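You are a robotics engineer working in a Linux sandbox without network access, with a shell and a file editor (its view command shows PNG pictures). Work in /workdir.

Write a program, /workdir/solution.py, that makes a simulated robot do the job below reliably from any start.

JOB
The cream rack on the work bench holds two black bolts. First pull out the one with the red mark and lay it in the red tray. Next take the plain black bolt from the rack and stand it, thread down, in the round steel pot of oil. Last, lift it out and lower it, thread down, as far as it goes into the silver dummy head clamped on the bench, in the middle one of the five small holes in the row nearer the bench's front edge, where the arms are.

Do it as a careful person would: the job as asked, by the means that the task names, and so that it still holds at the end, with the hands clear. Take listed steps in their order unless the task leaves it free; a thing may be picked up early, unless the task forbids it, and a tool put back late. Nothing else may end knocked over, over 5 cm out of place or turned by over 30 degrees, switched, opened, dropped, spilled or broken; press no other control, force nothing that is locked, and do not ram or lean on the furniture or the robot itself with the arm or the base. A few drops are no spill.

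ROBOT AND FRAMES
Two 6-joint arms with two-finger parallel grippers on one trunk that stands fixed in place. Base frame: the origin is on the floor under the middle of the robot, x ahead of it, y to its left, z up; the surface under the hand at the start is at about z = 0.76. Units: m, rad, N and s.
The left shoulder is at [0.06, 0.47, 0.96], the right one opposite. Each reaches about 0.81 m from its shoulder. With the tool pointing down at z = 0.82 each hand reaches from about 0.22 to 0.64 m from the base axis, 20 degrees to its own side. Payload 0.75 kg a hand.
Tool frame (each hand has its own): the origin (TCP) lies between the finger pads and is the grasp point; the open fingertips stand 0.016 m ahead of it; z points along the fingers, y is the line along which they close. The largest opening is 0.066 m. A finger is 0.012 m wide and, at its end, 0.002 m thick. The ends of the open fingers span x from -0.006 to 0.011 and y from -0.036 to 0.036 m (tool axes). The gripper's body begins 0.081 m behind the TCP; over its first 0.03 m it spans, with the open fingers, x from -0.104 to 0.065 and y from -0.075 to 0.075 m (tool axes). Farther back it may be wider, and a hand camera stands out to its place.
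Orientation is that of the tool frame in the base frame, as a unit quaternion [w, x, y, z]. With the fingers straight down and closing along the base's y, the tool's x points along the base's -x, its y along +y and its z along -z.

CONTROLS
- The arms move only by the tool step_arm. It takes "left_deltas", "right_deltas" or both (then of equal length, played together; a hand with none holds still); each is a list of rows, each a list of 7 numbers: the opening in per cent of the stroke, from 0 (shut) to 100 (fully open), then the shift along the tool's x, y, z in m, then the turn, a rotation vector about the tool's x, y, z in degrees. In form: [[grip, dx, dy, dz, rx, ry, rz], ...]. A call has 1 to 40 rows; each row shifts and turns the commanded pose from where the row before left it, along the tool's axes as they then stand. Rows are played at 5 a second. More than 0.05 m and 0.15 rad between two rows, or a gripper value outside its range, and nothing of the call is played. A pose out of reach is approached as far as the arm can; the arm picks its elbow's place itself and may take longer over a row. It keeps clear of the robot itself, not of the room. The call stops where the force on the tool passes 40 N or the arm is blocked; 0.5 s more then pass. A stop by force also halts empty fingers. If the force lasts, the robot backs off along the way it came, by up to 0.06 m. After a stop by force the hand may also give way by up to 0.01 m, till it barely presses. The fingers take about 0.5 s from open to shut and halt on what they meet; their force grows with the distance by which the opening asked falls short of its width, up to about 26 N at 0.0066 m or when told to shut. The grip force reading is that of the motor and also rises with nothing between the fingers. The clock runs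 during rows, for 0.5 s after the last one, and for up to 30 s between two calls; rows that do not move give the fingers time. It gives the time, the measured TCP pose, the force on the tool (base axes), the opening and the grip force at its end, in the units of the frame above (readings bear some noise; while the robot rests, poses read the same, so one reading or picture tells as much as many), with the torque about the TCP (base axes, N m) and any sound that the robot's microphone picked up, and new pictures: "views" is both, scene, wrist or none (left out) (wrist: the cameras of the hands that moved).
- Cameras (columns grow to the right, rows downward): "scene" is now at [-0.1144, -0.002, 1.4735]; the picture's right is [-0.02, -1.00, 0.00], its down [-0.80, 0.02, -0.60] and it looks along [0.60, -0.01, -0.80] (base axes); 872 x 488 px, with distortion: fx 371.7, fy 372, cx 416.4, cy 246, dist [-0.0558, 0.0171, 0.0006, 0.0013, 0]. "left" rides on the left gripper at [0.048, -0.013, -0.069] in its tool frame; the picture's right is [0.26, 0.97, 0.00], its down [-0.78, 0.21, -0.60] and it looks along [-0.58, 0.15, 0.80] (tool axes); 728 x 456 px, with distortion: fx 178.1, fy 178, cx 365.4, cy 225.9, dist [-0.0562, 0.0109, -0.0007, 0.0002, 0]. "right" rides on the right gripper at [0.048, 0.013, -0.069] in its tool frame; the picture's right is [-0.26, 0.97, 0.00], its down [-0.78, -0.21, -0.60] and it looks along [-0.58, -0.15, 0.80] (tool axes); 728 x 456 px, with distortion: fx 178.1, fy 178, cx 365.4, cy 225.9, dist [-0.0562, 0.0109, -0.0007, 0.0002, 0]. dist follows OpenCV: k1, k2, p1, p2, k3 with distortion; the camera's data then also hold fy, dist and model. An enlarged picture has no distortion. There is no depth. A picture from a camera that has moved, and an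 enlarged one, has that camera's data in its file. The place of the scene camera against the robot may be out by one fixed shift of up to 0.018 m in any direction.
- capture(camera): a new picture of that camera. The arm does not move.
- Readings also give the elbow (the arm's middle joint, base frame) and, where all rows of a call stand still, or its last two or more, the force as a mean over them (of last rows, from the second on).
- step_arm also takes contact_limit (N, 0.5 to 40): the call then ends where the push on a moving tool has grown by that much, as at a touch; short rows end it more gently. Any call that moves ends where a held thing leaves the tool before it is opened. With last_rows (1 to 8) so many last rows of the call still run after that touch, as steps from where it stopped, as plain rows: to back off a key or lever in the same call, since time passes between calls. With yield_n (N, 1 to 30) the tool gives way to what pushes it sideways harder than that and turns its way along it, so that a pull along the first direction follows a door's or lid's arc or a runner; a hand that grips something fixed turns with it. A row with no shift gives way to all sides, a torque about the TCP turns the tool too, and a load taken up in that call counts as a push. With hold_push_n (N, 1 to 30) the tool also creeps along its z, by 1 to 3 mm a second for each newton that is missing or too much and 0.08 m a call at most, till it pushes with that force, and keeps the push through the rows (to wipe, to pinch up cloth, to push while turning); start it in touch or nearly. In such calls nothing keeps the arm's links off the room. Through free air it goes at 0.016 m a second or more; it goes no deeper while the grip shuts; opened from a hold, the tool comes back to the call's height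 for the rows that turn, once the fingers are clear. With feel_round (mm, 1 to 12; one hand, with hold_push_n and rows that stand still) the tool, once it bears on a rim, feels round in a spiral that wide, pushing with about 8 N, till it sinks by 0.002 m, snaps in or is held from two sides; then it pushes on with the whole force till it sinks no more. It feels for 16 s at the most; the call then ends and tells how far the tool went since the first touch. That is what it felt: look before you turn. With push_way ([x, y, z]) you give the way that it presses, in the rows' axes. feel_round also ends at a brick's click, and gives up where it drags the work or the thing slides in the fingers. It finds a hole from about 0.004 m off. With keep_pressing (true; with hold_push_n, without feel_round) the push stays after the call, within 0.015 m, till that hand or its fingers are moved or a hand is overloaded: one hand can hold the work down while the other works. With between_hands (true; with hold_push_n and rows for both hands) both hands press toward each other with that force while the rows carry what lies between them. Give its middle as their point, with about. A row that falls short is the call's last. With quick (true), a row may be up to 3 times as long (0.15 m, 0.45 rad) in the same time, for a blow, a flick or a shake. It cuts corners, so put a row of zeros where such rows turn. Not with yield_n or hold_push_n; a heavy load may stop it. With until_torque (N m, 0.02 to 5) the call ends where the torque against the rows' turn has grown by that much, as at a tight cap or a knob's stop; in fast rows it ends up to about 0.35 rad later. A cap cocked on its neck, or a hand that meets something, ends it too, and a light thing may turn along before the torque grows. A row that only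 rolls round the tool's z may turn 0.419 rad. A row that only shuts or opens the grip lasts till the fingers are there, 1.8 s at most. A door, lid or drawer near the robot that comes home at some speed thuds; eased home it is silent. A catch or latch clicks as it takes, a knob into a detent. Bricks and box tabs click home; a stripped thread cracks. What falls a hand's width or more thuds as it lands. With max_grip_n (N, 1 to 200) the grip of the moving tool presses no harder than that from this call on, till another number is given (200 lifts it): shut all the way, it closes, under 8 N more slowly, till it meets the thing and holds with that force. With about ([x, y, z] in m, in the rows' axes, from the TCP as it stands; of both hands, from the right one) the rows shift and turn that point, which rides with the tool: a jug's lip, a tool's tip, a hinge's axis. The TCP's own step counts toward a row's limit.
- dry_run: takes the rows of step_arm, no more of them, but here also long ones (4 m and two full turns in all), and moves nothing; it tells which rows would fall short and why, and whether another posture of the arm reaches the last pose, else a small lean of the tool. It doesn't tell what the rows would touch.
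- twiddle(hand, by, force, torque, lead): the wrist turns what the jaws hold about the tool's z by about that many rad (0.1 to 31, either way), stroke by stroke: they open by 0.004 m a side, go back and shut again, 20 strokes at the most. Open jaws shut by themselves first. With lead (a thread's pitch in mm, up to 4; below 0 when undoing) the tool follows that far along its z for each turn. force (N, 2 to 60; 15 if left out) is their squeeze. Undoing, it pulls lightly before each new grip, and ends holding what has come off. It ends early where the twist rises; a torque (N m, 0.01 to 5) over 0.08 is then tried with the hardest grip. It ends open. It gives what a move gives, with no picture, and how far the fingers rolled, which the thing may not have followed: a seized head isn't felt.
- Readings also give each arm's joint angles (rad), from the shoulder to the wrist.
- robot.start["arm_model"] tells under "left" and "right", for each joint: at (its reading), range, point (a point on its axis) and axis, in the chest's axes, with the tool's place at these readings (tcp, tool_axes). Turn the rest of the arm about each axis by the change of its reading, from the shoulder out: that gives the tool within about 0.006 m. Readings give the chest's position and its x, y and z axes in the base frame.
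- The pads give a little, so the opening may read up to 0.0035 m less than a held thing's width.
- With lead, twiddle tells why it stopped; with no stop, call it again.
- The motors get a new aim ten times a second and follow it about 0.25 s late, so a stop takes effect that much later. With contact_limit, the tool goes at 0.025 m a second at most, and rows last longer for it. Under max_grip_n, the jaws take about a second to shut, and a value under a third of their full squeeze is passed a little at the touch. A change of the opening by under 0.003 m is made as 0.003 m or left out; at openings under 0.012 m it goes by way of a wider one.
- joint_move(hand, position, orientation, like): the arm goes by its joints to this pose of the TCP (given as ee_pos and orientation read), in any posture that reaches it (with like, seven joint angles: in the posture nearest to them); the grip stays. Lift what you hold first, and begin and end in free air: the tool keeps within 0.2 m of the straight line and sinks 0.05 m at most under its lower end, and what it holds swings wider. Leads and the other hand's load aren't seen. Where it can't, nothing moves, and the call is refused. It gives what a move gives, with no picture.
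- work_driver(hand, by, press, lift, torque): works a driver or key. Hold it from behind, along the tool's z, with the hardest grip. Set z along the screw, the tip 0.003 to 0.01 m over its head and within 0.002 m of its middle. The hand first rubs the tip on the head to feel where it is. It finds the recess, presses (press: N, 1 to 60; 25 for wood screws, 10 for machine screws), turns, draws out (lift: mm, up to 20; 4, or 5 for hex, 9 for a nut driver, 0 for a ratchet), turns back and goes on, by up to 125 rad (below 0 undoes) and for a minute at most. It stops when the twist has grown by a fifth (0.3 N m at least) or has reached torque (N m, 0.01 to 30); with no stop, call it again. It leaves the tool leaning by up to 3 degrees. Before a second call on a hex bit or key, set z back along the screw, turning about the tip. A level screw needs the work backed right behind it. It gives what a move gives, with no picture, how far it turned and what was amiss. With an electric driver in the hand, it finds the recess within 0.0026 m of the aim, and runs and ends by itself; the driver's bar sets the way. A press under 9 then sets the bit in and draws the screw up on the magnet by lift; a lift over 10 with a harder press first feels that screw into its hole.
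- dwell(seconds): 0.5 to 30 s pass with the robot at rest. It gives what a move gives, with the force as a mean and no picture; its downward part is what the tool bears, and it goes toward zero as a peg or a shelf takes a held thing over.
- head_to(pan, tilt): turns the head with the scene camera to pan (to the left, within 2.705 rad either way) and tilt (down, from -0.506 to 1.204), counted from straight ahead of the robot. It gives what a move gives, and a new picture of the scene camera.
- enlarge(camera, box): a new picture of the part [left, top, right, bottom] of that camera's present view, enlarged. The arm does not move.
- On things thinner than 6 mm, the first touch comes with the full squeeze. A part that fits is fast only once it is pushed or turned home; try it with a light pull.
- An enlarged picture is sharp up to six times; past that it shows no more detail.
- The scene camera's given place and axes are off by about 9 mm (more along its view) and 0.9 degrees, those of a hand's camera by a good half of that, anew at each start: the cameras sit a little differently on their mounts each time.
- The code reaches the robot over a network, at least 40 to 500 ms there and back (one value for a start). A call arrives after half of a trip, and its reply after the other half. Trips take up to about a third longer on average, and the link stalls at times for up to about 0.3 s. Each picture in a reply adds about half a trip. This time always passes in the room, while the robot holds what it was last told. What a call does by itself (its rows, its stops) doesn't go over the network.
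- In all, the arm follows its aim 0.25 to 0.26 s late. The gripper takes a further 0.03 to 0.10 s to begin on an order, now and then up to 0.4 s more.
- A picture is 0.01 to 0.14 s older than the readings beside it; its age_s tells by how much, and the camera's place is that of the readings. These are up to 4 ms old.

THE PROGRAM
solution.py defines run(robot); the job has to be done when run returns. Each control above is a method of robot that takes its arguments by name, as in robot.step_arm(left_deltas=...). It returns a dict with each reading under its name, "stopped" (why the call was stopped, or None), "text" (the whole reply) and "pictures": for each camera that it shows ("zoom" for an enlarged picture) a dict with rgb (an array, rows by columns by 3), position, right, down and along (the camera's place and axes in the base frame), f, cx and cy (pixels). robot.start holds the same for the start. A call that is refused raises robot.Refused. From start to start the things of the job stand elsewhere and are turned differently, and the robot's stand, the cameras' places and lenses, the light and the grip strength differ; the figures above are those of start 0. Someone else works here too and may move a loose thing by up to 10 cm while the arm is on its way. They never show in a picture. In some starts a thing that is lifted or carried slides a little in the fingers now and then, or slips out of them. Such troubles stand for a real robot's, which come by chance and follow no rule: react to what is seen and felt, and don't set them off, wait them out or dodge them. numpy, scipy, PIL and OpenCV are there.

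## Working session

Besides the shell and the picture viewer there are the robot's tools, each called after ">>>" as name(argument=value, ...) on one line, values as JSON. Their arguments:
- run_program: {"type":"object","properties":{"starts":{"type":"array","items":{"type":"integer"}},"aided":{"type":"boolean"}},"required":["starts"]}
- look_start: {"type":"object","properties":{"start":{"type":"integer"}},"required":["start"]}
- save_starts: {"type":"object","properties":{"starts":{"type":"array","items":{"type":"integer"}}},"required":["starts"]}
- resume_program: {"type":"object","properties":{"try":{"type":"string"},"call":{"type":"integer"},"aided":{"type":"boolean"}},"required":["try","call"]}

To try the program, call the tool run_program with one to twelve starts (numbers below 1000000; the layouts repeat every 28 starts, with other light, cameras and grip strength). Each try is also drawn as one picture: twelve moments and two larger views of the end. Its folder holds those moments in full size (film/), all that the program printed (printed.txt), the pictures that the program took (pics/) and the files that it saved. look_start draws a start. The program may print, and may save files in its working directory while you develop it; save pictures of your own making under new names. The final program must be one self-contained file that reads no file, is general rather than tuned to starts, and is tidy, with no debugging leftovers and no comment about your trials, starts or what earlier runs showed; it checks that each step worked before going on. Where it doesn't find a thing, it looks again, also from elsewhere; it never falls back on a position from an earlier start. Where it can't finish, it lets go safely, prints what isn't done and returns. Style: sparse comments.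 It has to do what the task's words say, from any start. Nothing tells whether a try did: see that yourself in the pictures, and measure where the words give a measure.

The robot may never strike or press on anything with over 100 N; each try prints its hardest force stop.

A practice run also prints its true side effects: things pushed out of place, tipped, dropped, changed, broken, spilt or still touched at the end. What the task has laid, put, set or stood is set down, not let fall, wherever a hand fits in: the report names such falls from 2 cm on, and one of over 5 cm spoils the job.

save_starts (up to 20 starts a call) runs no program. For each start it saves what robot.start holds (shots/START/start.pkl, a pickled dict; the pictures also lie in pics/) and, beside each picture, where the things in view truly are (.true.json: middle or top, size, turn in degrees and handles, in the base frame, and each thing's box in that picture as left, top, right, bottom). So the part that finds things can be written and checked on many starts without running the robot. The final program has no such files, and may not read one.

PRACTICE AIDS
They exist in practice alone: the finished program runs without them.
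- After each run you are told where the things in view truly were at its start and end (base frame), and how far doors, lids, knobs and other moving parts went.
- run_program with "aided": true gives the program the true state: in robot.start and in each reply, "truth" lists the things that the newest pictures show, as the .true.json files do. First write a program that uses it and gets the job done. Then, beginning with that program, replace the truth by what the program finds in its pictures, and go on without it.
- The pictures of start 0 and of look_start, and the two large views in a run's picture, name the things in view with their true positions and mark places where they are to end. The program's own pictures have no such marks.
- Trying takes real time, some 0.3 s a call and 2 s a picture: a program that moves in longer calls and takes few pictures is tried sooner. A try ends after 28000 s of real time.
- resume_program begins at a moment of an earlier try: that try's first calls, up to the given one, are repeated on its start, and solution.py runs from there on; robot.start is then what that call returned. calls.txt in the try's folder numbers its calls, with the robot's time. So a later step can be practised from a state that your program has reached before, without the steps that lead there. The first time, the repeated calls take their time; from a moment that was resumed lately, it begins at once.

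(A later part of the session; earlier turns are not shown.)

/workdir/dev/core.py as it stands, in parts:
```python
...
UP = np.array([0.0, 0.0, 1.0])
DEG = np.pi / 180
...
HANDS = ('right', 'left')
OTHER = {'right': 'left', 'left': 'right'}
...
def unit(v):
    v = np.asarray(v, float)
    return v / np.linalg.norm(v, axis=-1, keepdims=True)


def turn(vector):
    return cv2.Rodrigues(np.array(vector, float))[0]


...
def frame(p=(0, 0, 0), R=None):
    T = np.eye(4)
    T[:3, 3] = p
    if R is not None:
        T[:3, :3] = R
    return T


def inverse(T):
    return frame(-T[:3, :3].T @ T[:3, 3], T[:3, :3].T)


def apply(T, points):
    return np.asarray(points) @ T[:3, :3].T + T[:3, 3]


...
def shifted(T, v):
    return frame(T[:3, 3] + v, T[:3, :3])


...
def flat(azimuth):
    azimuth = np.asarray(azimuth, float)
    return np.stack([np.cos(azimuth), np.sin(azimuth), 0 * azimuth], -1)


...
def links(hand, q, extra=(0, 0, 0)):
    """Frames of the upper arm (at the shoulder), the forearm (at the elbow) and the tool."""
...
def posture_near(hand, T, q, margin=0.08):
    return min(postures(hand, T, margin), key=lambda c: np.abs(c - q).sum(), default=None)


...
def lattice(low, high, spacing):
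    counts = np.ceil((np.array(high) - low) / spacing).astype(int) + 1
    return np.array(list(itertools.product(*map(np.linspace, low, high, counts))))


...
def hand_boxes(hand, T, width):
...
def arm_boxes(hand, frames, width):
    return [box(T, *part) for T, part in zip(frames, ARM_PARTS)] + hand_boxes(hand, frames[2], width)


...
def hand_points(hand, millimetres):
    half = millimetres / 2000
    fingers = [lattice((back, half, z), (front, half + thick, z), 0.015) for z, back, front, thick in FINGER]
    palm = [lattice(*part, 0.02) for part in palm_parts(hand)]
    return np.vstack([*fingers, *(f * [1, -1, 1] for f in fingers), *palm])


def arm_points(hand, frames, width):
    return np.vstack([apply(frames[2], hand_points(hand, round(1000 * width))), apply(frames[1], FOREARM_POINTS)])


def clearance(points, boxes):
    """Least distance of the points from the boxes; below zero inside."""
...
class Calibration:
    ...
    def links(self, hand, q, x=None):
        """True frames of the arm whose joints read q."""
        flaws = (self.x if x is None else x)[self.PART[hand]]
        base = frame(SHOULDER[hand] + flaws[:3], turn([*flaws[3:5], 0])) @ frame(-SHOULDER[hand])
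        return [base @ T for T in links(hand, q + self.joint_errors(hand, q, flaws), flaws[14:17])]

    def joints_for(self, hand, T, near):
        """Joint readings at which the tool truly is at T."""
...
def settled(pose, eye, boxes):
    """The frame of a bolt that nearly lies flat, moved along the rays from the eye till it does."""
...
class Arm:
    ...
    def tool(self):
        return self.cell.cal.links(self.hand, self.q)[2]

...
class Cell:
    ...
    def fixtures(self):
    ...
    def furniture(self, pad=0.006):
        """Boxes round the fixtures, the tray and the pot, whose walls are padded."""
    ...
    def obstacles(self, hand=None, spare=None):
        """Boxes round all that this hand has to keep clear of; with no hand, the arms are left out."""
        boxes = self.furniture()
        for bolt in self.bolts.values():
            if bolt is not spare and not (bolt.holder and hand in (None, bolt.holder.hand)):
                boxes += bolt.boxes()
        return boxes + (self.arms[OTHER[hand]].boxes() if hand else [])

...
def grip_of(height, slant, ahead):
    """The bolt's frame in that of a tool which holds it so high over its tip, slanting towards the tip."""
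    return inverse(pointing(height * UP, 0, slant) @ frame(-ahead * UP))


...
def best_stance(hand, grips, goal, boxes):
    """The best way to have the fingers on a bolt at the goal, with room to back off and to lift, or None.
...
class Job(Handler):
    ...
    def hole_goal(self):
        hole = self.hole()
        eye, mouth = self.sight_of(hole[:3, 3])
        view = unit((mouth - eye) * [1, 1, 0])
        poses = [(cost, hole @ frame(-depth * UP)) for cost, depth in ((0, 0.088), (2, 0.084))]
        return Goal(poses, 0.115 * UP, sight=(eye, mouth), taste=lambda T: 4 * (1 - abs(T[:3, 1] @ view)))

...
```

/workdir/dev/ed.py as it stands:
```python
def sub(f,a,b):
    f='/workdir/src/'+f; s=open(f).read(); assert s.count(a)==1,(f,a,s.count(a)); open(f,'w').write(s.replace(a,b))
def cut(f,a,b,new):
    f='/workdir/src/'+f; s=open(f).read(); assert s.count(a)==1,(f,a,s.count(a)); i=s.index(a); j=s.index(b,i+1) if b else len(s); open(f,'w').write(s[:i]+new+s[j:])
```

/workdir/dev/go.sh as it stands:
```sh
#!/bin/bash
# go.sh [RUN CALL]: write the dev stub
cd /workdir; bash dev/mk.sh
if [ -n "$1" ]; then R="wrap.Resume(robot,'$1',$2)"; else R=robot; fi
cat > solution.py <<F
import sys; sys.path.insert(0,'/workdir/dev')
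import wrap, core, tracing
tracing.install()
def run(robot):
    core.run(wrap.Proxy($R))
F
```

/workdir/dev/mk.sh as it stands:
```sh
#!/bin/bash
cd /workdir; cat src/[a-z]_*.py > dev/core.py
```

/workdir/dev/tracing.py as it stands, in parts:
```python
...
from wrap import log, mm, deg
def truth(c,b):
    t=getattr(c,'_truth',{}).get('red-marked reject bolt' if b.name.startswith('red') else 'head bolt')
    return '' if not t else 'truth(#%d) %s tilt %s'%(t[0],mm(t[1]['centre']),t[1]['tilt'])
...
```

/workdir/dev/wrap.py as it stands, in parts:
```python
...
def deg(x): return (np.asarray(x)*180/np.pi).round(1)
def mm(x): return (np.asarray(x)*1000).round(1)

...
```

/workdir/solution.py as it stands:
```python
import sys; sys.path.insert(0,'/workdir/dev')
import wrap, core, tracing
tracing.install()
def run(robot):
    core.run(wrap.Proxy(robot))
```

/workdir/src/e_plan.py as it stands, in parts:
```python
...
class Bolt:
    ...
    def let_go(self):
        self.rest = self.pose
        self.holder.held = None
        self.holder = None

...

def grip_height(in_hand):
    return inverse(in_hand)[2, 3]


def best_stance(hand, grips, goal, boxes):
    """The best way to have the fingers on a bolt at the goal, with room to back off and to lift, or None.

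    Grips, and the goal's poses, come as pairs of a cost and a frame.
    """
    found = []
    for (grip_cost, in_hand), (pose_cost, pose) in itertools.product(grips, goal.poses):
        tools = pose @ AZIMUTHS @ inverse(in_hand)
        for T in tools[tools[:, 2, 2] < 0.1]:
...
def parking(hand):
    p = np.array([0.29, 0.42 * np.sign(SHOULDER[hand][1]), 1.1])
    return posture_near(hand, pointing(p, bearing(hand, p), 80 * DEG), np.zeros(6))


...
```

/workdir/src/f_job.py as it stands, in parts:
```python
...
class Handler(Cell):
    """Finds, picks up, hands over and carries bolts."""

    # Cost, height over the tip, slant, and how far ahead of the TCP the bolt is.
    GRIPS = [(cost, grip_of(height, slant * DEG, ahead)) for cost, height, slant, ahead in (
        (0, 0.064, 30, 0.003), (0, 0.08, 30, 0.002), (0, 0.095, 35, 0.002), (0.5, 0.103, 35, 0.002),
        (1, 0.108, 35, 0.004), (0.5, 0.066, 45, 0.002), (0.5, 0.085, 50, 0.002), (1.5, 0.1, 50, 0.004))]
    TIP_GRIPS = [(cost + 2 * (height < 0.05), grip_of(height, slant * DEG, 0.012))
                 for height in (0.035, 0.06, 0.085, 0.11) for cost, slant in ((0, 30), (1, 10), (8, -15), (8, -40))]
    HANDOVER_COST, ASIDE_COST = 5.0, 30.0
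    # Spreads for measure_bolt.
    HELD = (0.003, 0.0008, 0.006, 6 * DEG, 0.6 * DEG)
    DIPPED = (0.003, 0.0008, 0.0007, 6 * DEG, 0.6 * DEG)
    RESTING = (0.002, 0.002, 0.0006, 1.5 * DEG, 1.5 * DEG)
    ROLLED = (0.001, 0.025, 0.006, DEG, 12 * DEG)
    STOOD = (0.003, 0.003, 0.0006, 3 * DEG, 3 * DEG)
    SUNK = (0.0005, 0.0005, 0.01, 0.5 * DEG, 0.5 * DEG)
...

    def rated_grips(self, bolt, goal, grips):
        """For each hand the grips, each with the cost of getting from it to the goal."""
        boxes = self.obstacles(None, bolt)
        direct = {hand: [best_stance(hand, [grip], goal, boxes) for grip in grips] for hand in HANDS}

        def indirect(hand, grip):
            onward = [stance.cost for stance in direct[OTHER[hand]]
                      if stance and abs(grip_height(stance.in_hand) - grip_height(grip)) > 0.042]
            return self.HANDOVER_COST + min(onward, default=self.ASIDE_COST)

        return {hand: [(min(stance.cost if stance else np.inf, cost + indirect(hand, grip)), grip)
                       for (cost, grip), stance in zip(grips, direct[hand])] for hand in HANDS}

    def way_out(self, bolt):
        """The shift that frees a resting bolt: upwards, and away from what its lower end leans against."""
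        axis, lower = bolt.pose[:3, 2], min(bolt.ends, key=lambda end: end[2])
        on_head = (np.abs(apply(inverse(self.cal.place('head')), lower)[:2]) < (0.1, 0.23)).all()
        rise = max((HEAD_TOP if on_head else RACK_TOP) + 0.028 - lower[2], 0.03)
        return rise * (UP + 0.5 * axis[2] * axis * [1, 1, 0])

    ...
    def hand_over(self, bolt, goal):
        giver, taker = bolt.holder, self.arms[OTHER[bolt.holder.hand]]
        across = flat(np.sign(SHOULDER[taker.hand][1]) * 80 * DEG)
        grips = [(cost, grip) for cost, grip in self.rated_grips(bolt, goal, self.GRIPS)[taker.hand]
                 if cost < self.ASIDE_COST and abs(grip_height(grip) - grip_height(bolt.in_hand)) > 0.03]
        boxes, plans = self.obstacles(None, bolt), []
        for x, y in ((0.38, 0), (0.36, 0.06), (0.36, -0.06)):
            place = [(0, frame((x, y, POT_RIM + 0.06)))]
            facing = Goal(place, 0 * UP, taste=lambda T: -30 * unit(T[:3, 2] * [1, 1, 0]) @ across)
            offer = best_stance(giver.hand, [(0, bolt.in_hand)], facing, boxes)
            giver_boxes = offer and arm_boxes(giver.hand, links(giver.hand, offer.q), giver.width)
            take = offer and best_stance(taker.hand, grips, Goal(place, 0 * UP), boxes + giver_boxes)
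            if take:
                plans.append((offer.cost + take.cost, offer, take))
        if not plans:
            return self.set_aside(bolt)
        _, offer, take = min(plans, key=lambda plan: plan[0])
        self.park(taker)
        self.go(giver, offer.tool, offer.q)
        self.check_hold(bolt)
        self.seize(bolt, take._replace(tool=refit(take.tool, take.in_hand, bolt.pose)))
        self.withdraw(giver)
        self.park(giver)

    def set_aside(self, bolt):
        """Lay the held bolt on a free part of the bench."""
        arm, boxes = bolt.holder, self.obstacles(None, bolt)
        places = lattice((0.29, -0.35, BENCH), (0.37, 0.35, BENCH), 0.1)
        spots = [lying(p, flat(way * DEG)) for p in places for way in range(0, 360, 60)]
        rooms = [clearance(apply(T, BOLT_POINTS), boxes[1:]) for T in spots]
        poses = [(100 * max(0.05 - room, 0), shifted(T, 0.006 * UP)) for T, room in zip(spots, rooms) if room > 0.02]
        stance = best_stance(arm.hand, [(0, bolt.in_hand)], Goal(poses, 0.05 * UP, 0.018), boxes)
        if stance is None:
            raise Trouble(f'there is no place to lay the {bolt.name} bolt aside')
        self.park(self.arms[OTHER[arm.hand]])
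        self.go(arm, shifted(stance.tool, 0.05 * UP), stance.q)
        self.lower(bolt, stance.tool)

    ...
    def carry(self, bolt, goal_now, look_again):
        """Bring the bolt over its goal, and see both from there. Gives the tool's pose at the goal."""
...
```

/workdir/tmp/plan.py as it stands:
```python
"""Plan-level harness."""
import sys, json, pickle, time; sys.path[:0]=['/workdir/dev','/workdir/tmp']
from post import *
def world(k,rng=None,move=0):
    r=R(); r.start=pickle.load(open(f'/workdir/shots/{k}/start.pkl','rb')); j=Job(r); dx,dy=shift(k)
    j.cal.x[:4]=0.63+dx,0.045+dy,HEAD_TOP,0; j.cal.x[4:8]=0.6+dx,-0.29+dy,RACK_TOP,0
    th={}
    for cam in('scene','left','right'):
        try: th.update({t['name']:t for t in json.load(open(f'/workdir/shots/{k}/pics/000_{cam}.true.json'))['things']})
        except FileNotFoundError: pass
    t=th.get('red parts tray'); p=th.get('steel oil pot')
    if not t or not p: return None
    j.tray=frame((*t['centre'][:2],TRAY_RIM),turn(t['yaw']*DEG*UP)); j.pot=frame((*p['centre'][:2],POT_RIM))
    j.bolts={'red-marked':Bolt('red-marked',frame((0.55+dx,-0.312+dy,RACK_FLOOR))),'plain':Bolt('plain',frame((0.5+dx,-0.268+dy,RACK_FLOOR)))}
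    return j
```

```bash
cd /workdir; cat > tmp/t_ho2.py <<'E'
from plan import *
from multiprocessing import Pool
j=world(9); j.bolts={}; boxes=j.obstacles(None)
LOW=[(h,s) for h in (0.064,0.068,0.072) for s in (15,22,30,37,45)]
HIGH=[(0.108,35,.004),(0.113,35,.004),(0.113,28,.004),(0.117,30,.004)]
def row(a):
    (h,s),gh=a; th=OTHER[gh]; across=flat(np.sign(SHOULDER[th][1])*80*DEG); out=[]
    offers=[]
    for x,y in ((0.38,0),(0.36,0.06),(0.36,-0.06)):
        place=[(0,frame((x,y,POT_RIM+0.06)))]
        o=best_stance(gh,[(0,grip_of(h,s*DEG,0.002))],Goal(place,0*UP,taste=lambda T:-30*unit(T[:3,2]*[1,1,0])@across),boxes)
        if o: offers.append((place,o,arm_boxes(gh,links(gh,o.q),0.0088)))
    for g in HIGH:
        r=[]
        for place,o,gb in offers:
            t=best_stance(th,[(0,grip_of(g[0],g[1]*DEG,g[2]))],Goal(place,0*UP),boxes+gb)
            if t: r.append((round(o.cost+t.cost+30,1),*[float(mm(clearance(arm_points(th,links(th,t.q),w),gb))) for w in (0.028,0.009)]))
        out.append('%-22s'%(str(tuple(map(float,min(r)))) if r else '-'))
    return '%s %s %s '%(gh,(h,s),len(offers))+''.join(out)
if __name__=='__main__':
    print(HIGH)
    for r in Pool(2).imap(row,[(l,'right') for l in LOW]): print(r)
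E
cd tmp; time OMP_NUM_THREADS=1 python t_ho2.py; cd ..; awk '/== set_in_head/{p=1} p' runs/022_start5/log.txt runs/036_start22/log.txt | grep -A8 hand_over | grep 'seize\|==' | cut -c1-170
```

```text
[(0.108, 35, 0.004), (0.113, 35, 0.004), (0.113, 28, 0.004), (0.117, 30, 0.004)]
right (0.064, 15) 3 (1.8, 10.2, 10.2)     (1.5, 12.3, 12.3)     (1.8, 11.5, 11.5)     (1.4, 14.5, 14.5)     
right (0.064, 22) 3 (2.5, 6.6, 6.6)       (2.2, 8.3, 8.3)       (2.5, 7.7, 7.7)       (1.9, 11.1, 11.1)     
right (0.064, 30) 3 (3.7, 2.8, 2.8)       (3.3, 4.3, 4.3)       (3.5, 4.2, 4.2)       (2.8, 7.3, 7.3)       
right (0.064, 37) 3 (4.3, 0.1, 0.1)       (4.1, 0.6, 0.6)       -                     (3.7, 2.5, 2.5)       
right (0.064, 45) 3 -                     -                     -                     -                     
right (0.068, 15) 3 (2.3, 7.5, 7.5)       (1.8, 10.6, 10.6)     (2.1, 9.3, 9.3)       (1.7, 11.7, 11.7)     
right (0.068, 22) 3 (3.0, 4.4, 4.4)       (2.5, 6.7, 6.7)       (3.0, 5.3, 5.3)       (2.4, 7.8, 7.8)       
right (0.068, 30) 3 (4.2, 1.1, 1.1)       (3.8, 2.4, 2.4)       (4.4, 0.8, 0.8)       (3.5, 4.2, 4.2)       
right (0.068, 37) 3 -                     -                     -                     -                     
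right (0.068, 45) 3 -                     -                     -                     -                     
right (0.072, 15) 3 (3.1, 3.9, 3.9)       (2.2, 8.0, 8.0)       (2.5, 7.5, 7.5)       (2.0, 9.6, 9.6)       
right (0.072, 22) 3 (3.9, 1.1, 1.1)       (2.9, 5.1, 5.1)       (3.1, 4.9, 4.9)       (2.9, 5.7, 5.7)       
right (0.072, 30) 3 -                     (3.9, 2.0, 2.0)       (4.0, 2.2, 2.2)       (4.3, 1.2, 1.2)       
right (0.072, 37) 3 -                     -                     -                     -                     
right (0.072, 45) 3 -                     -                     -                     -                     
#84 == hand_over t 144.0
#89 seize left cost 8.3 h 65.5 slant 30.0 az -80.3 [-41.  14. 116.  85. -33. -62.]
real	0m17.537s
user	0m33.262s
sys	0m0.076s
```

```bash
cd /workdir; for r in $(ls -d runs/0[2-3]*_start{1,8,9,10,12,15,22} 2>/dev/null); do [ -f $r/log.txt ] && { echo "== $r $(tail -1 $r/printed.txt | cut -c1-40)"; awk '/== set_in_head/{p=1} p' $r/log.txt | grep 'seize \|hand_over\|travel.*\[ *5[78]' | cut -c1-130 | head -6; }; done
```

```text
== runs/021_start1 done
#97 seize right cost 3.6 h 114.8 slant 34.0 az 9.8 [ 54.   3. 150.  65. -39. -30.]
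#111   travel right [ 38.  49.  38.  31.  40. -30.] [ 582.   35. 1013.]
== runs/023_start10 Not done: lowering the plain bolt into t
#124 seize right cost 4.4 h 110.3 slant 35.0 az 67.8 [ 24.  17. 127. -75. -36.  40.]
== runs/023_start12 Done
#121 seize right cost 4.6 h 110.3 slant 35.0 az 70.1 [ 16.   1. 154. -74. -44.  30.]
#131   travel right [ 43.  49.  38.   9.  37. -10.] [ 588.   32. 1010.]
== runs/023_start8 Done
#111 seize right cost 4.8 h 110.3 slant 35.0 az 69.8 [ 24.   2. 152. -67. -40.  30.]
#121   travel right [ 43.  48.  39.  10.  37. -14.] [ 581.   42. 1018.]
== runs/023_start9 Not done: lowering the plain bolt into t
#104 seize right cost 5.5 h 110.3 slant 35.0 az 70.1 [ 23.  11. 137. -75. -38.  39.]
#114   travel right [43. 52. 33.  6. 41. -7.] [ 585.   45. 1013.]
#123 == hand_over t 262.5
#129 == hand_over t 275.9
#133 seize left cost 11.5 h 65.5 slant 30.0 az -71.1 [-46.  11. 120.  68. -23. -54.]
#144 == hand_over t 314.8
== runs/024_start10 Done
#140 seize left cost 5.2 h 110.3 slant 35.0 az -79.9 [-55.  56.  52. -45.  28.  57.]
#161 seize right cost 6.9 h 115.5 slant 30.0 az 12.5 [ 52.  29. 142.  41. -67.  37.]
#177   travel right [ 40.  46.  46.  31.  33. -34.] [ 574.   36. 1012.]
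== runs/024_start15 Done
#149 seize right cost 7.5 h 115.5 slant 30.0 az 70.1 [ 13.   3. 155. -72. -50.  25.]
#161   travel right [ 38.  46.  45.  36.  34. -37.] [ 583.   30. 1018.]
== runs/024_start9 Done
#131 seize left cost 8.1 h 110.3 slant 35.0 az -70.1 [-64.  58.  47. -14.  20.  17.]
#143   travel left [-30.  41.  53. -46.  49.  62.] [ 585.   50. 1011.]
== runs/029_start22 Done
#262 seize right cost 10.8 h 67.4 slant 45.0 az 150.1 [  17.   40.   87.   31.   88. -144.]
#273 == hand_over t 505.9
#281 seize right cost 12.4 h 67.4 slant 45.0 az 120.1 [  1.  27. 132.  46.  56.  23.]
#305 seize right cost 6.0 h 116.0 slant 30.0 az 121.1 [  1.  20. 132.  33.  48.  33.]
#332 seize right cost 6.0 h 116.0 slant 30.0 az 121.2 [ -0.  21. 131.  32.  48.  33.]
#345   travel right [ 40.  47.  44.  31.  34. -36.] [ 577.   38. 1018.]
== runs/033_start10 Trouble: the plain bolt does not stand b
== runs/036_start10 
== runs/036_start22 
```

```bash
cd /workdir; cat > tmp/t_ho3.py <<'E'
from plan import *
from multiprocessing import Pool
def row(a):
    k,h,ah=a; j=world(k); b=j.bolts['plain']; b.rest=frame((*j.pot[:2,3],POT_FLOOR)); del j.bolts['red-marked']; bx=j.obstacles(None,b); out=[]
    for s in (5,10,15,20,25,30):
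        g=[(0,grip_of(h,s*DEG,ah))]
        t=best_stance('right',g,j.hole_goal(),bx)
        if t:
            top=posture_near('right',shifted(t.tool,0.115*UP),t.q)
            out.append('%4.1f e%2.0f w%3.0f/%3.0f r%4.1f az%3.0f'%(t.cost,deg(top[2]),deg(top[4]),deg(t.q[4]),mm(clearance(arm_points('right',links('right',t.q),0.028),bx)),deg(np.arctan2(t.tool[1,2],t.tool[0,2]))))
        else: out.append('-'.ljust(29))
    return '%s '%(a,)+' | '.join(out)
if __name__=='__main__':
    for r in Pool(2).imap(row,[(k,h,ah) for k in (9,2) for h,ah in ((0.108,0.004),(0.112,0.004),(0.11,0.008),(0.113,0.008),(0.113,0.012))]): print(r)
E
cd tmp; time OMP_NUM_THREADS=1 python t_ho3.py; sed -i 's/^HIGH=.*/HIGH=[(0.108,35,.004),(0.11,35,.008),(0.11,30,.008),(0.11,30,.012),(0.11,40,.012)]/; s/^LOW=.*/LOW=[(h,s,a) for h in (0.064,0.068,0.072) for s in (22,30,37) for a in (0.003,0.008)]/; s/(h,s),gh=a/(h,s,ah),gh=a/; s/grip_of(h,s\*DEG,0.002)/grip_of(h,s*DEG,ah)/; s/(gh,(h,s),len/(gh,(h,s,ah),len/' t_ho2.py;  OMP_NUM_THREADS=1 python t_ho2.py
```

```text
(9, 0.108, 0.004) 12.4 e56 w-34/-39 r 1.8 az 20 |  8.3 e62 w-20/-27 r 2.7 az 30 |  7.4 e59 w-19/-22 r 7.9 az 30 |  7.3 e55 w 22/ 19 r 8.0 az 30 |  6.7 e49 w 27/ 18 r 7.3 az 30 |  5.9 e41 w 35/ 22 r 1.8 az 60
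(9, 0.112, 0.004)  9.1 e67 w-16/-29 r 4.1 az 40 |  7.3 e61 w-20/-27 r 6.7 az 30 |  6.6 e58 w-19/-22 r11.9 az 30 |  6.4 e54 w 22/ 19 r12.0 az 30 |  5.8 e49 w 27/ 18 r11.3 az 30 |  5.1 e40 w 36/ 23 r 5.8 az 60
(9, 0.11, 0.008)  9.8 e68 w-17/-30 r 1.4 az 40 |  7.5 e63 w-21/-28 r 5.4 az 30 |  6.7 e60 w-19/-23 r10.9 az 30 |  6.6 e56 w 22/ 19 r11.4 az 30 |  5.9 e51 w 27/ 18 r10.9 az 30 |  4.6 e43 w 35/ 22 r 5.8 az 60
(9, 0.113, 0.008)  8.2 e68 w-17/-30 r 1.4 az 40 |  7.0 e63 w-21/-28 r 7.5 az 30 |  6.3 e60 w-19/-22 r13.9 az 30 |  6.1 e56 w 22/ 19 r14.4 az 30 |  5.4 e50 w 27/ 18 r13.9 az 30 |  4.1 e42 w 36/ 22 r 8.8 az 60
(9, 0.113, 0.012)  9.3 e70 w-17/-30 r 3.0 az 40 |  6.2 e68 w-11/-24 r 1.7 az 50 |  6.1 e61 w-20/-23 r15.0 az 30 |  6.0 e57 w 22/ 19 r15.8 az 30 |  4.8 e51 w 28/ 19 r 1.6 az 60 |  3.5 e44 w 35/ 22 r10.9 az 60
(2, 0.108, 0.004) -                             | -                             | -                             | -                             | -                             | -                            
(2, 0.112, 0.004) 10.6 e49 w-12/-21 r 4.1 az 40 | -                             | -                             | -                             | -                             | -                            
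(2, 0.11, 0.008) 10.8 e51 w-12/-22 r 1.4 az 40 | -                             | -                             | -                             | -                             | -                            
(2, 0.113, 0.008)  9.2 e51 w-13/-22 r 1.4 az 40 | 12.1 e42 w-23/-24 r10.9 az 30 | -                             | -                             | -                             | -                            
(2, 0.113, 0.012) 10.2 e53 w-13/-23 r 3.0 az 40 | 10.3 e44 w-23/-25 r 7.1 az 30 | -                             | -                             | -                             | -                            
[(0.108, 35, 0.004), (0.11, 35, 0.008), (0.11, 30, 0.008), (0.11, 30, 0.012), (0.11, 40, 0.012)]
right (0.064, 22, 0.003) 3 (2.4, 7.6, 7.6)       (1.7, 11.6, 11.6)     (2.0, 10.7, 10.7)     (1.5, 14.7, 14.7)     (1.2, 16.2, 16.2)     
right (0.064, 22, 0.008) 3 (2.1, 9.0, 9.0)       (1.5, 14.4, 14.4)     (1.6, 14.5, 14.5)     (1.4, 18.4, 18.4)     (1.1, 15.0, 17.0)     
right (0.064, 30, 0.003) 3 (3.4, 3.8, 3.8)       (2.8, 6.9, 6.9)       (3.0, 6.1, 6.1)       (2.3, 10.1, 10.1)     (1.9, 11.6, 11.6)     
right (0.064, 30, 0.008) 3 (3.3, 4.6, 4.6)       (2.2, 9.9, 9.9)       (2.4, 9.8, 9.8)       (1.9, 13.5, 13.5)     (1.7, 13.2, 13.2)     
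right (0.064, 37, 0.003) 3 (4.1, 0.7, 0.7)       (3.5, 2.9, 2.9)       (3.8, 2.3, 2.3)       (2.9, 6.3, 6.3)       (2.5, 7.2, 7.2)       
right (0.064, 37, 0.008) 3 (4.1, 0.7, 0.7)       (2.8, 6.1, 6.1)       (3.0, 5.7, 5.7)       (2.4, 9.0, 9.0)       (2.1, 9.5, 9.5)       
right (0.068, 22, 0.003) 3 (2.9, 4.8, 4.8)       (2.0, 10.1, 10.1)     (2.2, 9.6, 9.6)       (1.7, 13.5, 13.5)     (1.5, 13.3, 13.3)     
right (0.068, 22, 0.008) 3 (2.6, 6.5, 6.5)       (1.8, 11.6, 11.6)     (1.9, 11.5, 11.5)     (1.5, 15.3, 15.3)     (1.3, 15.4, 15.4)     
right (0.068, 30, 0.003) 3 (4.2, 1.1, 1.1)       (2.9, 6.5, 6.5)       (3.2, 5.7, 5.7)       (2.5, 9.0, 9.0)       (2.2, 9.7, 9.7)       
right (0.068, 30, 0.008) 3 (4.1, 1.4, 1.4)       (2.8, 6.7, 6.7)       (2.9, 7.1, 7.1)       (2.2, 10.9, 10.9)     (2.1, 10.3, 10.3)     
right (0.068, 37, 0.003) 3 -                     (3.5, 2.9, 2.9)       (3.7, 2.6, 2.6)       (3.1, 5.0, 5.0)       (2.6, 6.3, 6.3)       
right (0.068, 37, 0.008) 3 -                     (3.5, 2.9, 2.9)       (3.5, 3.4, 3.4)       (2.7, 7.1, 7.1)       (2.6, 6.3, 6.3)       
right (0.072, 22, 0.003) 3 (3.8, 1.4, 1.4)       (2.5, 6.7, 6.7)       (2.6, 7.2, 7.2)       (2.0, 10.7, 10.7)     (1.8, 10.4, 10.4)     
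right (0.072, 22, 0.008) 3 (3.1, 4.4, 4.4)       (2.1, 9.4, 9.4)       (2.3, 8.7, 8.7)       (1.8, 12.7, 12.7)     (1.5, 13.4, 13.4)     
right (0.072, 30, 0.003) 3 -                     (3.7, 3.0, 3.0)       (3.7, 3.6, 3.6)       (2.9, 7.1, 7.1)       (2.8, 6.3, 6.3)       
right (0.072, 30, 0.008) 3 (4.0, 1.9, 1.9)       (3.3, 4.6, 4.6)       (3.4, 4.6, 4.6)       (2.6, 8.6, 8.6)       (2.5, 8.3, 8.3)       
right (0.072, 37, 0.003) 3 -                     -                     (4.3, 0.2, 0.2)       (3.4, 3.9, 3.9)       (3.3, 3.2, 3.2)       
right (0.072, 37, 0.008) 3 -                     (4.2, 0.5, 0.5)       (4.3, 0.2, 0.2)       (3.3, 4.2, 4.2)       (3.2, 3.8, 3.8)       
real	0m2.087s
user	0m3.415s
sys	0m0.100s
```

```bash
cd /workdir/dev; cat > /tmp/e.py <<'E'
import sys; sys.path.insert(0,'/workdir/dev')
from ed import *
cut('f_job.py',"    GRIPS = [(cost, grip_of(height, slant * DEG, ahead))","    TIP_GRIPS = ","""    GRIPS = [(cost, grip_of(height, slant * DEG, ahead)) for cost, height, slant, ahead in (
        (0, 0.064, 30, 0.003), (0, 0.08, 30, 0.002), (0, 0.095, 35, 0.002), (0.5, 0.103, 35, 0.002),
        (1, 0.108, 35, 0.004), (0.5, 0.066, 45, 0.002), (0.5, 0.085, 50, 0.002), (1.5, 0.1, 50, 0.004),
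        (1.5, 0.07, 25, 0.007), (2, 0.11, 35, 0.008), (2, 0.11, 22, 0.007))]
""")
cut('f_job.py',"    def rated_grips(","    def way_out(","""    def rated_grips(self, bolt, goal, grips):
        \"\"\"For each hand the grips, each with the cost of getting from it to the goal.\"\"\"
        boxes = self.obstacles(None, bolt)

        def direct(grips):
            return {hand: [best_stance(hand, [grip], goal, boxes) for grip in grips] for hand in HANDS}

        def indirect(hand, grip):
            onward = [stance.cost for stance in takers[OTHER[hand]] if stance and can_pass(grip, stance.in_hand)]
            return self.HANDOVER_COST + min(onward, default=self.ASIDE_COST)

        takers = direct(self.GRIPS)
        stances = takers if grips is self.GRIPS else direct(grips)
        return {hand: [(min(stance.cost if stance else np.inf, cost + indirect(hand, grip)), grip)
                       for (cost, grip), stance in zip(grips, stances[hand])] for hand in HANDS}

""")
sub('f_job.py',"""                 if cost < self.ASIDE_COST and abs(grip_height(grip) - grip_height(bolt.in_hand)) > 0.03]
""","""                 if cost < self.ASIDE_COST]
""")
sub('f_job.py',"""        poses = [(100 * max(0.05 - room, 0), shifted(T, 0.006 * UP)) for T, room in zip(spots, rooms) if room > 0.02]
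""","""        poses = [(100 * max(0.05 - room, 0) + 500 * rise, shifted(T, rise * UP))
                 for T, room in zip(spots, rooms) if room > 0.02 for rise in (0.006, 0.013)]
""")
cut('e_plan.py',"def grip_height(","def best_stance(","""def can_pass(given, taken):
    \"\"\"Whether two hands that face each other have room on one bolt with these grips.\"\"\"
    taker = apply(frame(R=turn(np.pi * UP)) @ inverse(taken), hand_points('left', 9))
    return clearance(taker, hand_boxes('right', inverse(given), 0.009)) > 0.004


""")
E
python /tmp/e.py; cd ..; grep -n grip_height src/*.py; sed -i 's/^def truth(c,b):/def grip_height(g): return inverse(g)[2,3]\ndef truth(c,b):/' dev/tracing.py; bash dev/mk.sh
cat > tmp/t_flow.py <<'E'
"""Walk through the plan without a robot."""
from plan import *
from multiprocessing import Pool
def gname(g): 
    T=inverse(g); s=np.arcsin(-T[2,2]); ah=-(T[:2,3]@T[:2,2])/np.cos(s)**2
    return '%.0f/%.0f/%.0f'%(1000*(T[2,3]-ah*np.sin(s)),deg(s),1000*ah)
class Stop(Exception): pass
def flow(a):
    k,seed,move=a; rng=np.random.default_rng([k,seed]); j=world(k); out=[]
    for arm in j.arms.values(): arm.q=parking(arm.hand)
    if move:
        for _ in range(100):
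            tray,pot=j.tray,j.pot; d=np.r_[flat(rng.uniform(0,7))[:2]*rng.uniform(0.04,0.1),0]
            if seed%2: pot=shifted(pot,d)
            else: tray=shifted(tray,d)
            P=apply(tray,lattice((-.085,-.055,-0.02),(.085,.055,-0.02),0.02)); Q=apply(pot,0.04*flat(np.arange(12)*np.pi/6)-0.02*UP)
            if clearance(np.vstack([P,Q]),j.fixtures()[1:])>0.01 and np.linalg.norm(P[:,None]-Q,axis=2).min()>0.03: j.tray,j.pot=tray,pot; break
    def seize(bolt,st):
        arm=j.arms[st.hand]; old=bolt.holder
        if old: bolt.let_go()
        d=rng.normal(0,1,3)*[0.001,0.0015,DEG]*(seed>0)
        bolt.in_hand=frame((d[0],0,0))@st.in_hand@frame(0.07*UP)@frame(d[1]*UP,turn([0,d[2],0]))@frame(-0.07*UP); bolt.holder,arm.held=arm,bolt; arm.q=st.q; arm.width=0.009
        out.append('%s%s %s(%.0f)'%('>' if old else '',st.hand[0].upper(),gname(st.in_hand),st.cost))
    j.seize=seize; j.check_hold=lambda *a:None; j.withdraw=lambda *a:None
    def go(arm,T,q): arm.q=j.cal.joints_for(arm.hand,T,q)
    j.go=go; j.park=lambda arm:setattr(arm,'q',parking(arm.hand))
    def lower(bolt,T): go(bolt.holder,T,bolt.holder.q); bolt.let_go(); bolt.rest=settled(bolt.rest,bolt.rest[:3,3]+UP,j.furniture(0)); out.append('ASIDE')
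    j.lower=lower
    for arm in j.arms.values(): arm.glide=lambda *a,**k:None; arm.grip=lambda *a:None
    t=time.process_time()
    try:
        for name,goal in (('red-marked',j.tray_goal),('plain',j.pot_goal),('plain',j.hole_goal)):
            b=j.bolts[name]; T=j.carry(b,goal,lambda:None); b.holder.q=j.cal.joints_for(b.holder.hand,T,b.holder.q); b.let_go(); out.append('|')
    except Trouble as e: out.append('TROUBLE %s'%e)
    return '%2d %d %s %3.0fs  %s'%(k,seed,mm(j.pot[:2,3]).round(),time.process_time()-t,' '.join(out))
if __name__=='__main__':
    for r in Pool(2).imap(flow,eval(sys.argv[1])): print(r,flush=True)
E
cd tmp; time OMP_NUM_THREADS=1 python t_flow.py '[(k,1,0) for k in range(28)]'
```

```text
 0 1 [ 335. -163.]  15s  R 108/35/4(5) | R 95/35/2(2) | L 108/35/4(4) |
 1 1 [ 358. -262.]  16s  R 110/22/7(5) | R 95/35/2(2) | R 110/22/7(9) |
 2 1 [ 343. -192.]  17s  R 110/22/7(9) | R 95/35/2(2) | L 108/35/4(5) |
 3 1 [ 292. -131.]  26s  R 110/35/8(11) >L 70/25/7(7) | R 95/35/2(2) | L 108/35/4(4) |
 4 1 [ 442. -117.]  13s  R 110/22/7(8) | R 95/35/2(2) | L 108/35/4(4) |
 5 1 [404.  -1.]  29s  R 108/35/4(13) >L 70/25/7(8) | R 95/35/2(2) | L 108/35/4(4) |
 6 1 [418.  36.]  23s  R 108/35/4(14) >L 64/30/3(8) | R 85/50/2(2) | L 108/35/4(4) |
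 7 1 [400.  49.]  25s  R 108/35/4(13) >L 70/25/7(8) | R 85/50/2(2) | L 108/35/4(4) |
 8 1 [ 301. -235.]  13s  R 108/35/4(5) | R 95/35/2(2) | R 110/22/7(9) |
 9 1 [ 363. -210.]  10s  R 110/22/7(7) | R 95/35/2(2) | L 110/35/8(9) |
10 1 [ 420. -184.]  18s  R 108/35/4(7) | R 95/35/2(2) | R 110/22/7(9) |
11 1 [ 364. -100.]  16s  R 110/22/7(6) | R 95/35/2(2) | L 108/35/4(4) |
12 1 [ 306. -257.]  21s  R 108/35/4(13) >L 64/30/3(8) | R 95/35/2(2) | R 110/22/7(9) |
13 1 [298.  -4.]  15s  R 110/22/7(8) | R 85/50/2(2) | L 108/35/4(4) |
14 1 [407. -51.]  16s  R 95/35/2(8) | R 95/35/2(2) | L 108/35/4(4) |
15 1 [ 305. -255.]  15s  R 108/35/4(14) >L 64/30/3(8) | R 95/35/2(2) | R 110/22/7(9) |
16 1 [ 353. -111.]  16s  R 108/35/4(6) | R 95/35/2(2) | L 108/35/4(4) |
17 1 [307. -96.]  23s  R 108/35/4(14) >L 95/35/2(8) | R 95/35/2(2) | L 108/35/4(4) |
18 1 [ 353. -182.]  17s  R 108/35/4(6) | R 95/35/2(2) | L 108/35/4(5) |
19 1 [ 297. -182.]  11s  R 108/35/4(7) | R 95/35/2(2) | L 108/35/4(4) |
20 1 [ 377. -156.]  16s  R 110/22/7(6) | R 95/35/2(2) | L 108/35/4(4) |
21 1 [ 325. -186.]  15s  R 108/35/4(7) | R 95/35/2(2) | L 108/35/4(5) |
22 1 [ 394. -263.]  18s  R 108/35/4(14) >L 64/30/3(8) | R 95/35/2(2) | R 110/22/7(8) |
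23 1 [ 390. -123.]  16s  R 108/35/4(7) | R 95/35/2(2) | L 108/35/4(4) |
24 1 [ 283. -151.]  18s  R 108/35/4(8) | R 95/35/2(2) | L 108/35/4(4) |
25 1 [ 402. -108.]  12s  R 110/35/8(10) | R 95/35/2(2) | L 108/35/4(4) |
26 1 [ 435. -115.]  17s  R 108/35/4(7) | R 95/35/2(2) | L 108/35/4(4) |
27 1 [291. -56.]  16s  R 103/35/2(9) | R 95/35/2(2) | L 108/35/4(4) |
real	4m5.011s
user	8m4.174s
sys	0m0.232s
```

```bash
cd /workdir/dev; cat > /tmp/e.py <<'E'
import sys; sys.path.insert(0,'/workdir/dev')
from ed import *
sub('f_job.py',"(2, 0.11, 22, 0.007)","(3, 0.11, 22, 0.007)")
sub('f_job.py',"""            onward = [stance.cost for stance in takers[OTHER[hand]] if stance and can_pass(grip, stance.in_hand)]
""","""            onward = [s.cost for s in takers[OTHER[hand]] if s and room_between(grip, s.in_hand) > 0.004]
""")
sub('f_job.py',"""                 if cost < self.ASIDE_COST]
""","""                 if cost < self.ASIDE_COST and room_between(bolt.in_hand, grip) > 0]
""")
cut('e_plan.py',"def can_pass(","def best_stance(","""def room_between(given, taken):
    \"\"\"The room between two hands that face each other on one bolt with these grips.\"\"\"
    taker = apply(frame(R=turn(np.pi * UP)) @ inverse(taken), hand_points('left', 9))
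    return clearance(taker, hand_boxes('right', inverse(given), 0.009))


""")
E
python /tmp/e.py; cd ..; bash dev/mk.sh; cd tmp; time OMP_NUM_THREADS=1 python t_flow.py '[(k,3,1) for k in range(28)]+[(k,2,1) for k in range(28)]'
```

```text
 0 3 [ 427. -165.]  15s  R 108/35/4(5) | R 95/35/2(2) | L 110/35/8(7) |
 1 3 [ 406. -257.]  17s  R 108/35/4(5) | R 95/35/2(2) | R 110/22/7(10) |
 2 3 [ 288. -148.]  17s  R 95/35/2(9) | R 95/35/2(2) | L 108/35/4(4) |
 3 3 [336. -92.]  14s  R 110/35/8(11) | R 95/35/2(2) | L 108/35/4(4) |
 4 3 [ 442. -117.]  14s  R 110/22/7(9) | R 95/35/2(2) | L 108/35/4(4) |
 5 3 [415. -42.]  26s  R 108/35/4(13) >L 64/30/3(8) | R 85/50/2(2) | L 108/35/4(4) |
 6 3 [386.  -8.]  22s  R 108/35/4(14) >L 64/30/3(8) | R 85/50/2(2) | L 108/35/4(4) |
 7 3 [316.  75.]  24s  R 108/35/4(13) >L 64/30/3(8) | R 85/50/2(2) | L 108/35/4(4) |
 8 3 [ 360. -207.]  14s  R 108/35/4(5) | R 95/35/2(2) | L 108/35/4(9) |
 9 3 [ 342. -171.]  12s  R 110/22/7(8) | R 95/35/2(2) | L 108/35/4(4) |
10 3 [ 379. -243.]  17s  R 108/35/4(7) | R 95/35/2(2) | R 110/22/7(10) |
11 3 [445. -59.]  17s  R 108/35/4(7) | R 85/50/2(2) | L 108/35/4(4) |
12 3 [ 306. -257.]  19s  R 108/35/4(13) >L 70/25/7(8) | R 95/35/2(2) | R 110/22/7(10) |
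13 3 [310. -55.]  16s  R 108/35/4(7) | R 85/50/2(2) | L 108/35/4(4) |
14 3 [317. -28.]  15s  R 110/35/8(9) | R 95/35/2(2) | L 108/35/4(4) |
15 3 [ 326. -304.]  15s  R 108/35/4(14) >L 64/30/3(8) | R 95/35/2(2) | R 110/22/7(11) |
16 3 [411. -49.]  15s  R 110/22/7(7) | R 85/50/2(2) | L 108/35/4(4) |
17 3 [342. -73.]  21s  R 108/35/4(14) >L 64/30/3(9) | R 95/35/2(2) | L 108/35/4(4) |
18 3 [ 381. -233.]  16s  R 108/35/4(6) | R 95/35/2(2) | R 70/25/7(13) >L 110/35/8(6) |
19 3 [ 256. -227.]  10s  R 108/35/4(7) | R 95/35/2(2) | L 110/35/8(7) |
20 3 [ 313. -194.]  16s  R 108/35/4(5) | R 95/35/2(2) | L 108/35/4(5) |
21 3 [ 272. -108.]  15s  R 108/35/4(7) | R 95/35/2(2) | L 108/35/4(4) |
22 3 [ 390. -214.]  15s  R 108/35/4(14) >L 64/30/3(8) | R 95/35/2(2) | R 110/22/7(9) |
23 3 [434. -98.]  15s  R 108/35/4(7) | R 85/50/2(2) | L 108/35/4(4) |
24 3 [ 265. -190.]  17s  R 108/35/4(7) | R 95/35/2(2) | L 108/35/4(4) |
25 3 [ 315. -147.]  12s  R 110/35/8(10) | R 95/35/2(2) | L 108/35/4(4) |
26 3 [ 351. -116.]  17s  R 108/35/4(9) | R 95/35/2(2) | L 108/35/4(4) |
27 3 [ 263. -129.]  15s  R 103/35/2(9) | R 95/35/2(2) | L 108/35/4(4) |
 0 2 [ 335. -163.]  15s  R 110/22/7(6) | R 95/35/2(2) | L 108/35/4(4) |
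 1 2 [ 358. -262.]  17s  R 108/35/4(5) | R 95/35/2(2) | R 110/22/7(10) |
 2 2 [ 343. -192.]  15s  R 110/22/7(6) | R 95/35/2(2) | L 108/35/4(5) |
 3 2 [ 292. -131.]  11s  R 110/35/8(10) | R 95/35/2(2) | L 108/35/4(4) |
 4 2 [ 442. -117.]  12s  R 110/22/7(13) | R 95/35/2(2) | L 108/35/4(4) |
 5 2 [404.  -1.]  23s  R 108/35/4(13) >L 64/30/3(8) | R 95/35/2(2) | L 108/35/4(4) |
 6 2 [418.  36.]  19s  R 108/35/4(13) >L 64/30/3(8) | R 85/50/2(2) | L 108/35/4(4) |
 7 2 [400.  49.]  22s  R 108/35/4(13) >L 64/30/3(8) | R 85/50/2(2) | L 108/35/4(4) |
 8 2 [ 301. -235.]  10s  R 110/35/8(9) | R 95/35/2(2) | R 110/22/7(10) |
 9 2 [ 363. -210.]  13s  R 110/22/7(6) | R 95/35/2(2) | L 110/35/8(9) |
10 2 [ 420. -184.]  13s  R 108/35/4(7) | R 95/35/2(2) | R 110/22/7(10) |
11 2 [ 364. -100.]  13s  R 108/35/4(6) | R 95/35/2(2) | L 108/35/4(4) |
12 2 [ 306. -257.]   9s  R 100/50/4(13) | R 95/35/2(2) | R 110/22/7(10) |
13 2 [298.  -4.]  14s  R 110/35/8(8) | R 85/50/2(2) | L 108/35/4(4) |
14 2 [407. -51.]  16s  R 108/35/4(8) | R 95/35/2(2) | L 108/35/4(4) |
15 2 [ 305. -255.]   8s  R 110/22/7(13) | R 95/35/2(2) | R 110/22/7(10) |
16 2 [ 353. -111.]  12s  R 110/35/8(9) | R 95/35/2(2) | L 108/35/4(4) |
17 2 [307. -96.]  19s  R 108/35/4(14) >L 64/30/3(8) | R 95/35/2(2) | L 108/35/4(4) |
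18 2 [ 353. -182.]  15s  R 108/35/4(6) | R 95/35/2(2) | L 108/35/4(5) |
19 2 [ 297. -182.]   9s  R 110/35/8(9) | R 95/35/2(2) | L 108/35/4(4) |
20 2 [ 377. -156.]  15s  R 108/35/4(6) | R 95/35/2(2) | L 108/35/4(4) |
21 2 [ 325. -186.]  10s  R 100/50/4(11) | R 95/35/2(2) | L 108/35/4(5) |
22 2 [ 394. -263.]   8s  R 110/22/7(8) | R 95/35/2(2) | R 110/22/7(9) |
23 2 [ 390. -123.]  20s  R 108/35/4(13) >L 64/30/3(8) | R 95/35/2(2) | L 108/35/4(4) |
24 2 [ 283. -151.]  13s  R 108/35/4(8) | R 95/35/2(2) | L 108/35/4(4) |
25 2 [ 402. -108.]  11s  R 108/35/4(7) | R 95/35/2(2) | L 108/35/4(4) |
26 2 [ 435. -115.]  15s  R 108/35/4(8) | R 95/35/2(2) | L 108/35/4(4) |
27 2 [291. -56.]  13s  R 110/22/7(11) | R 95/35/2(2) | L 108/35/4(4) |
real	7m14.204s
user	14m12.440s
sys	0m0.335s
```

```bash
cd /workdir; bash dev/go.sh
```

```text
(no output)
```

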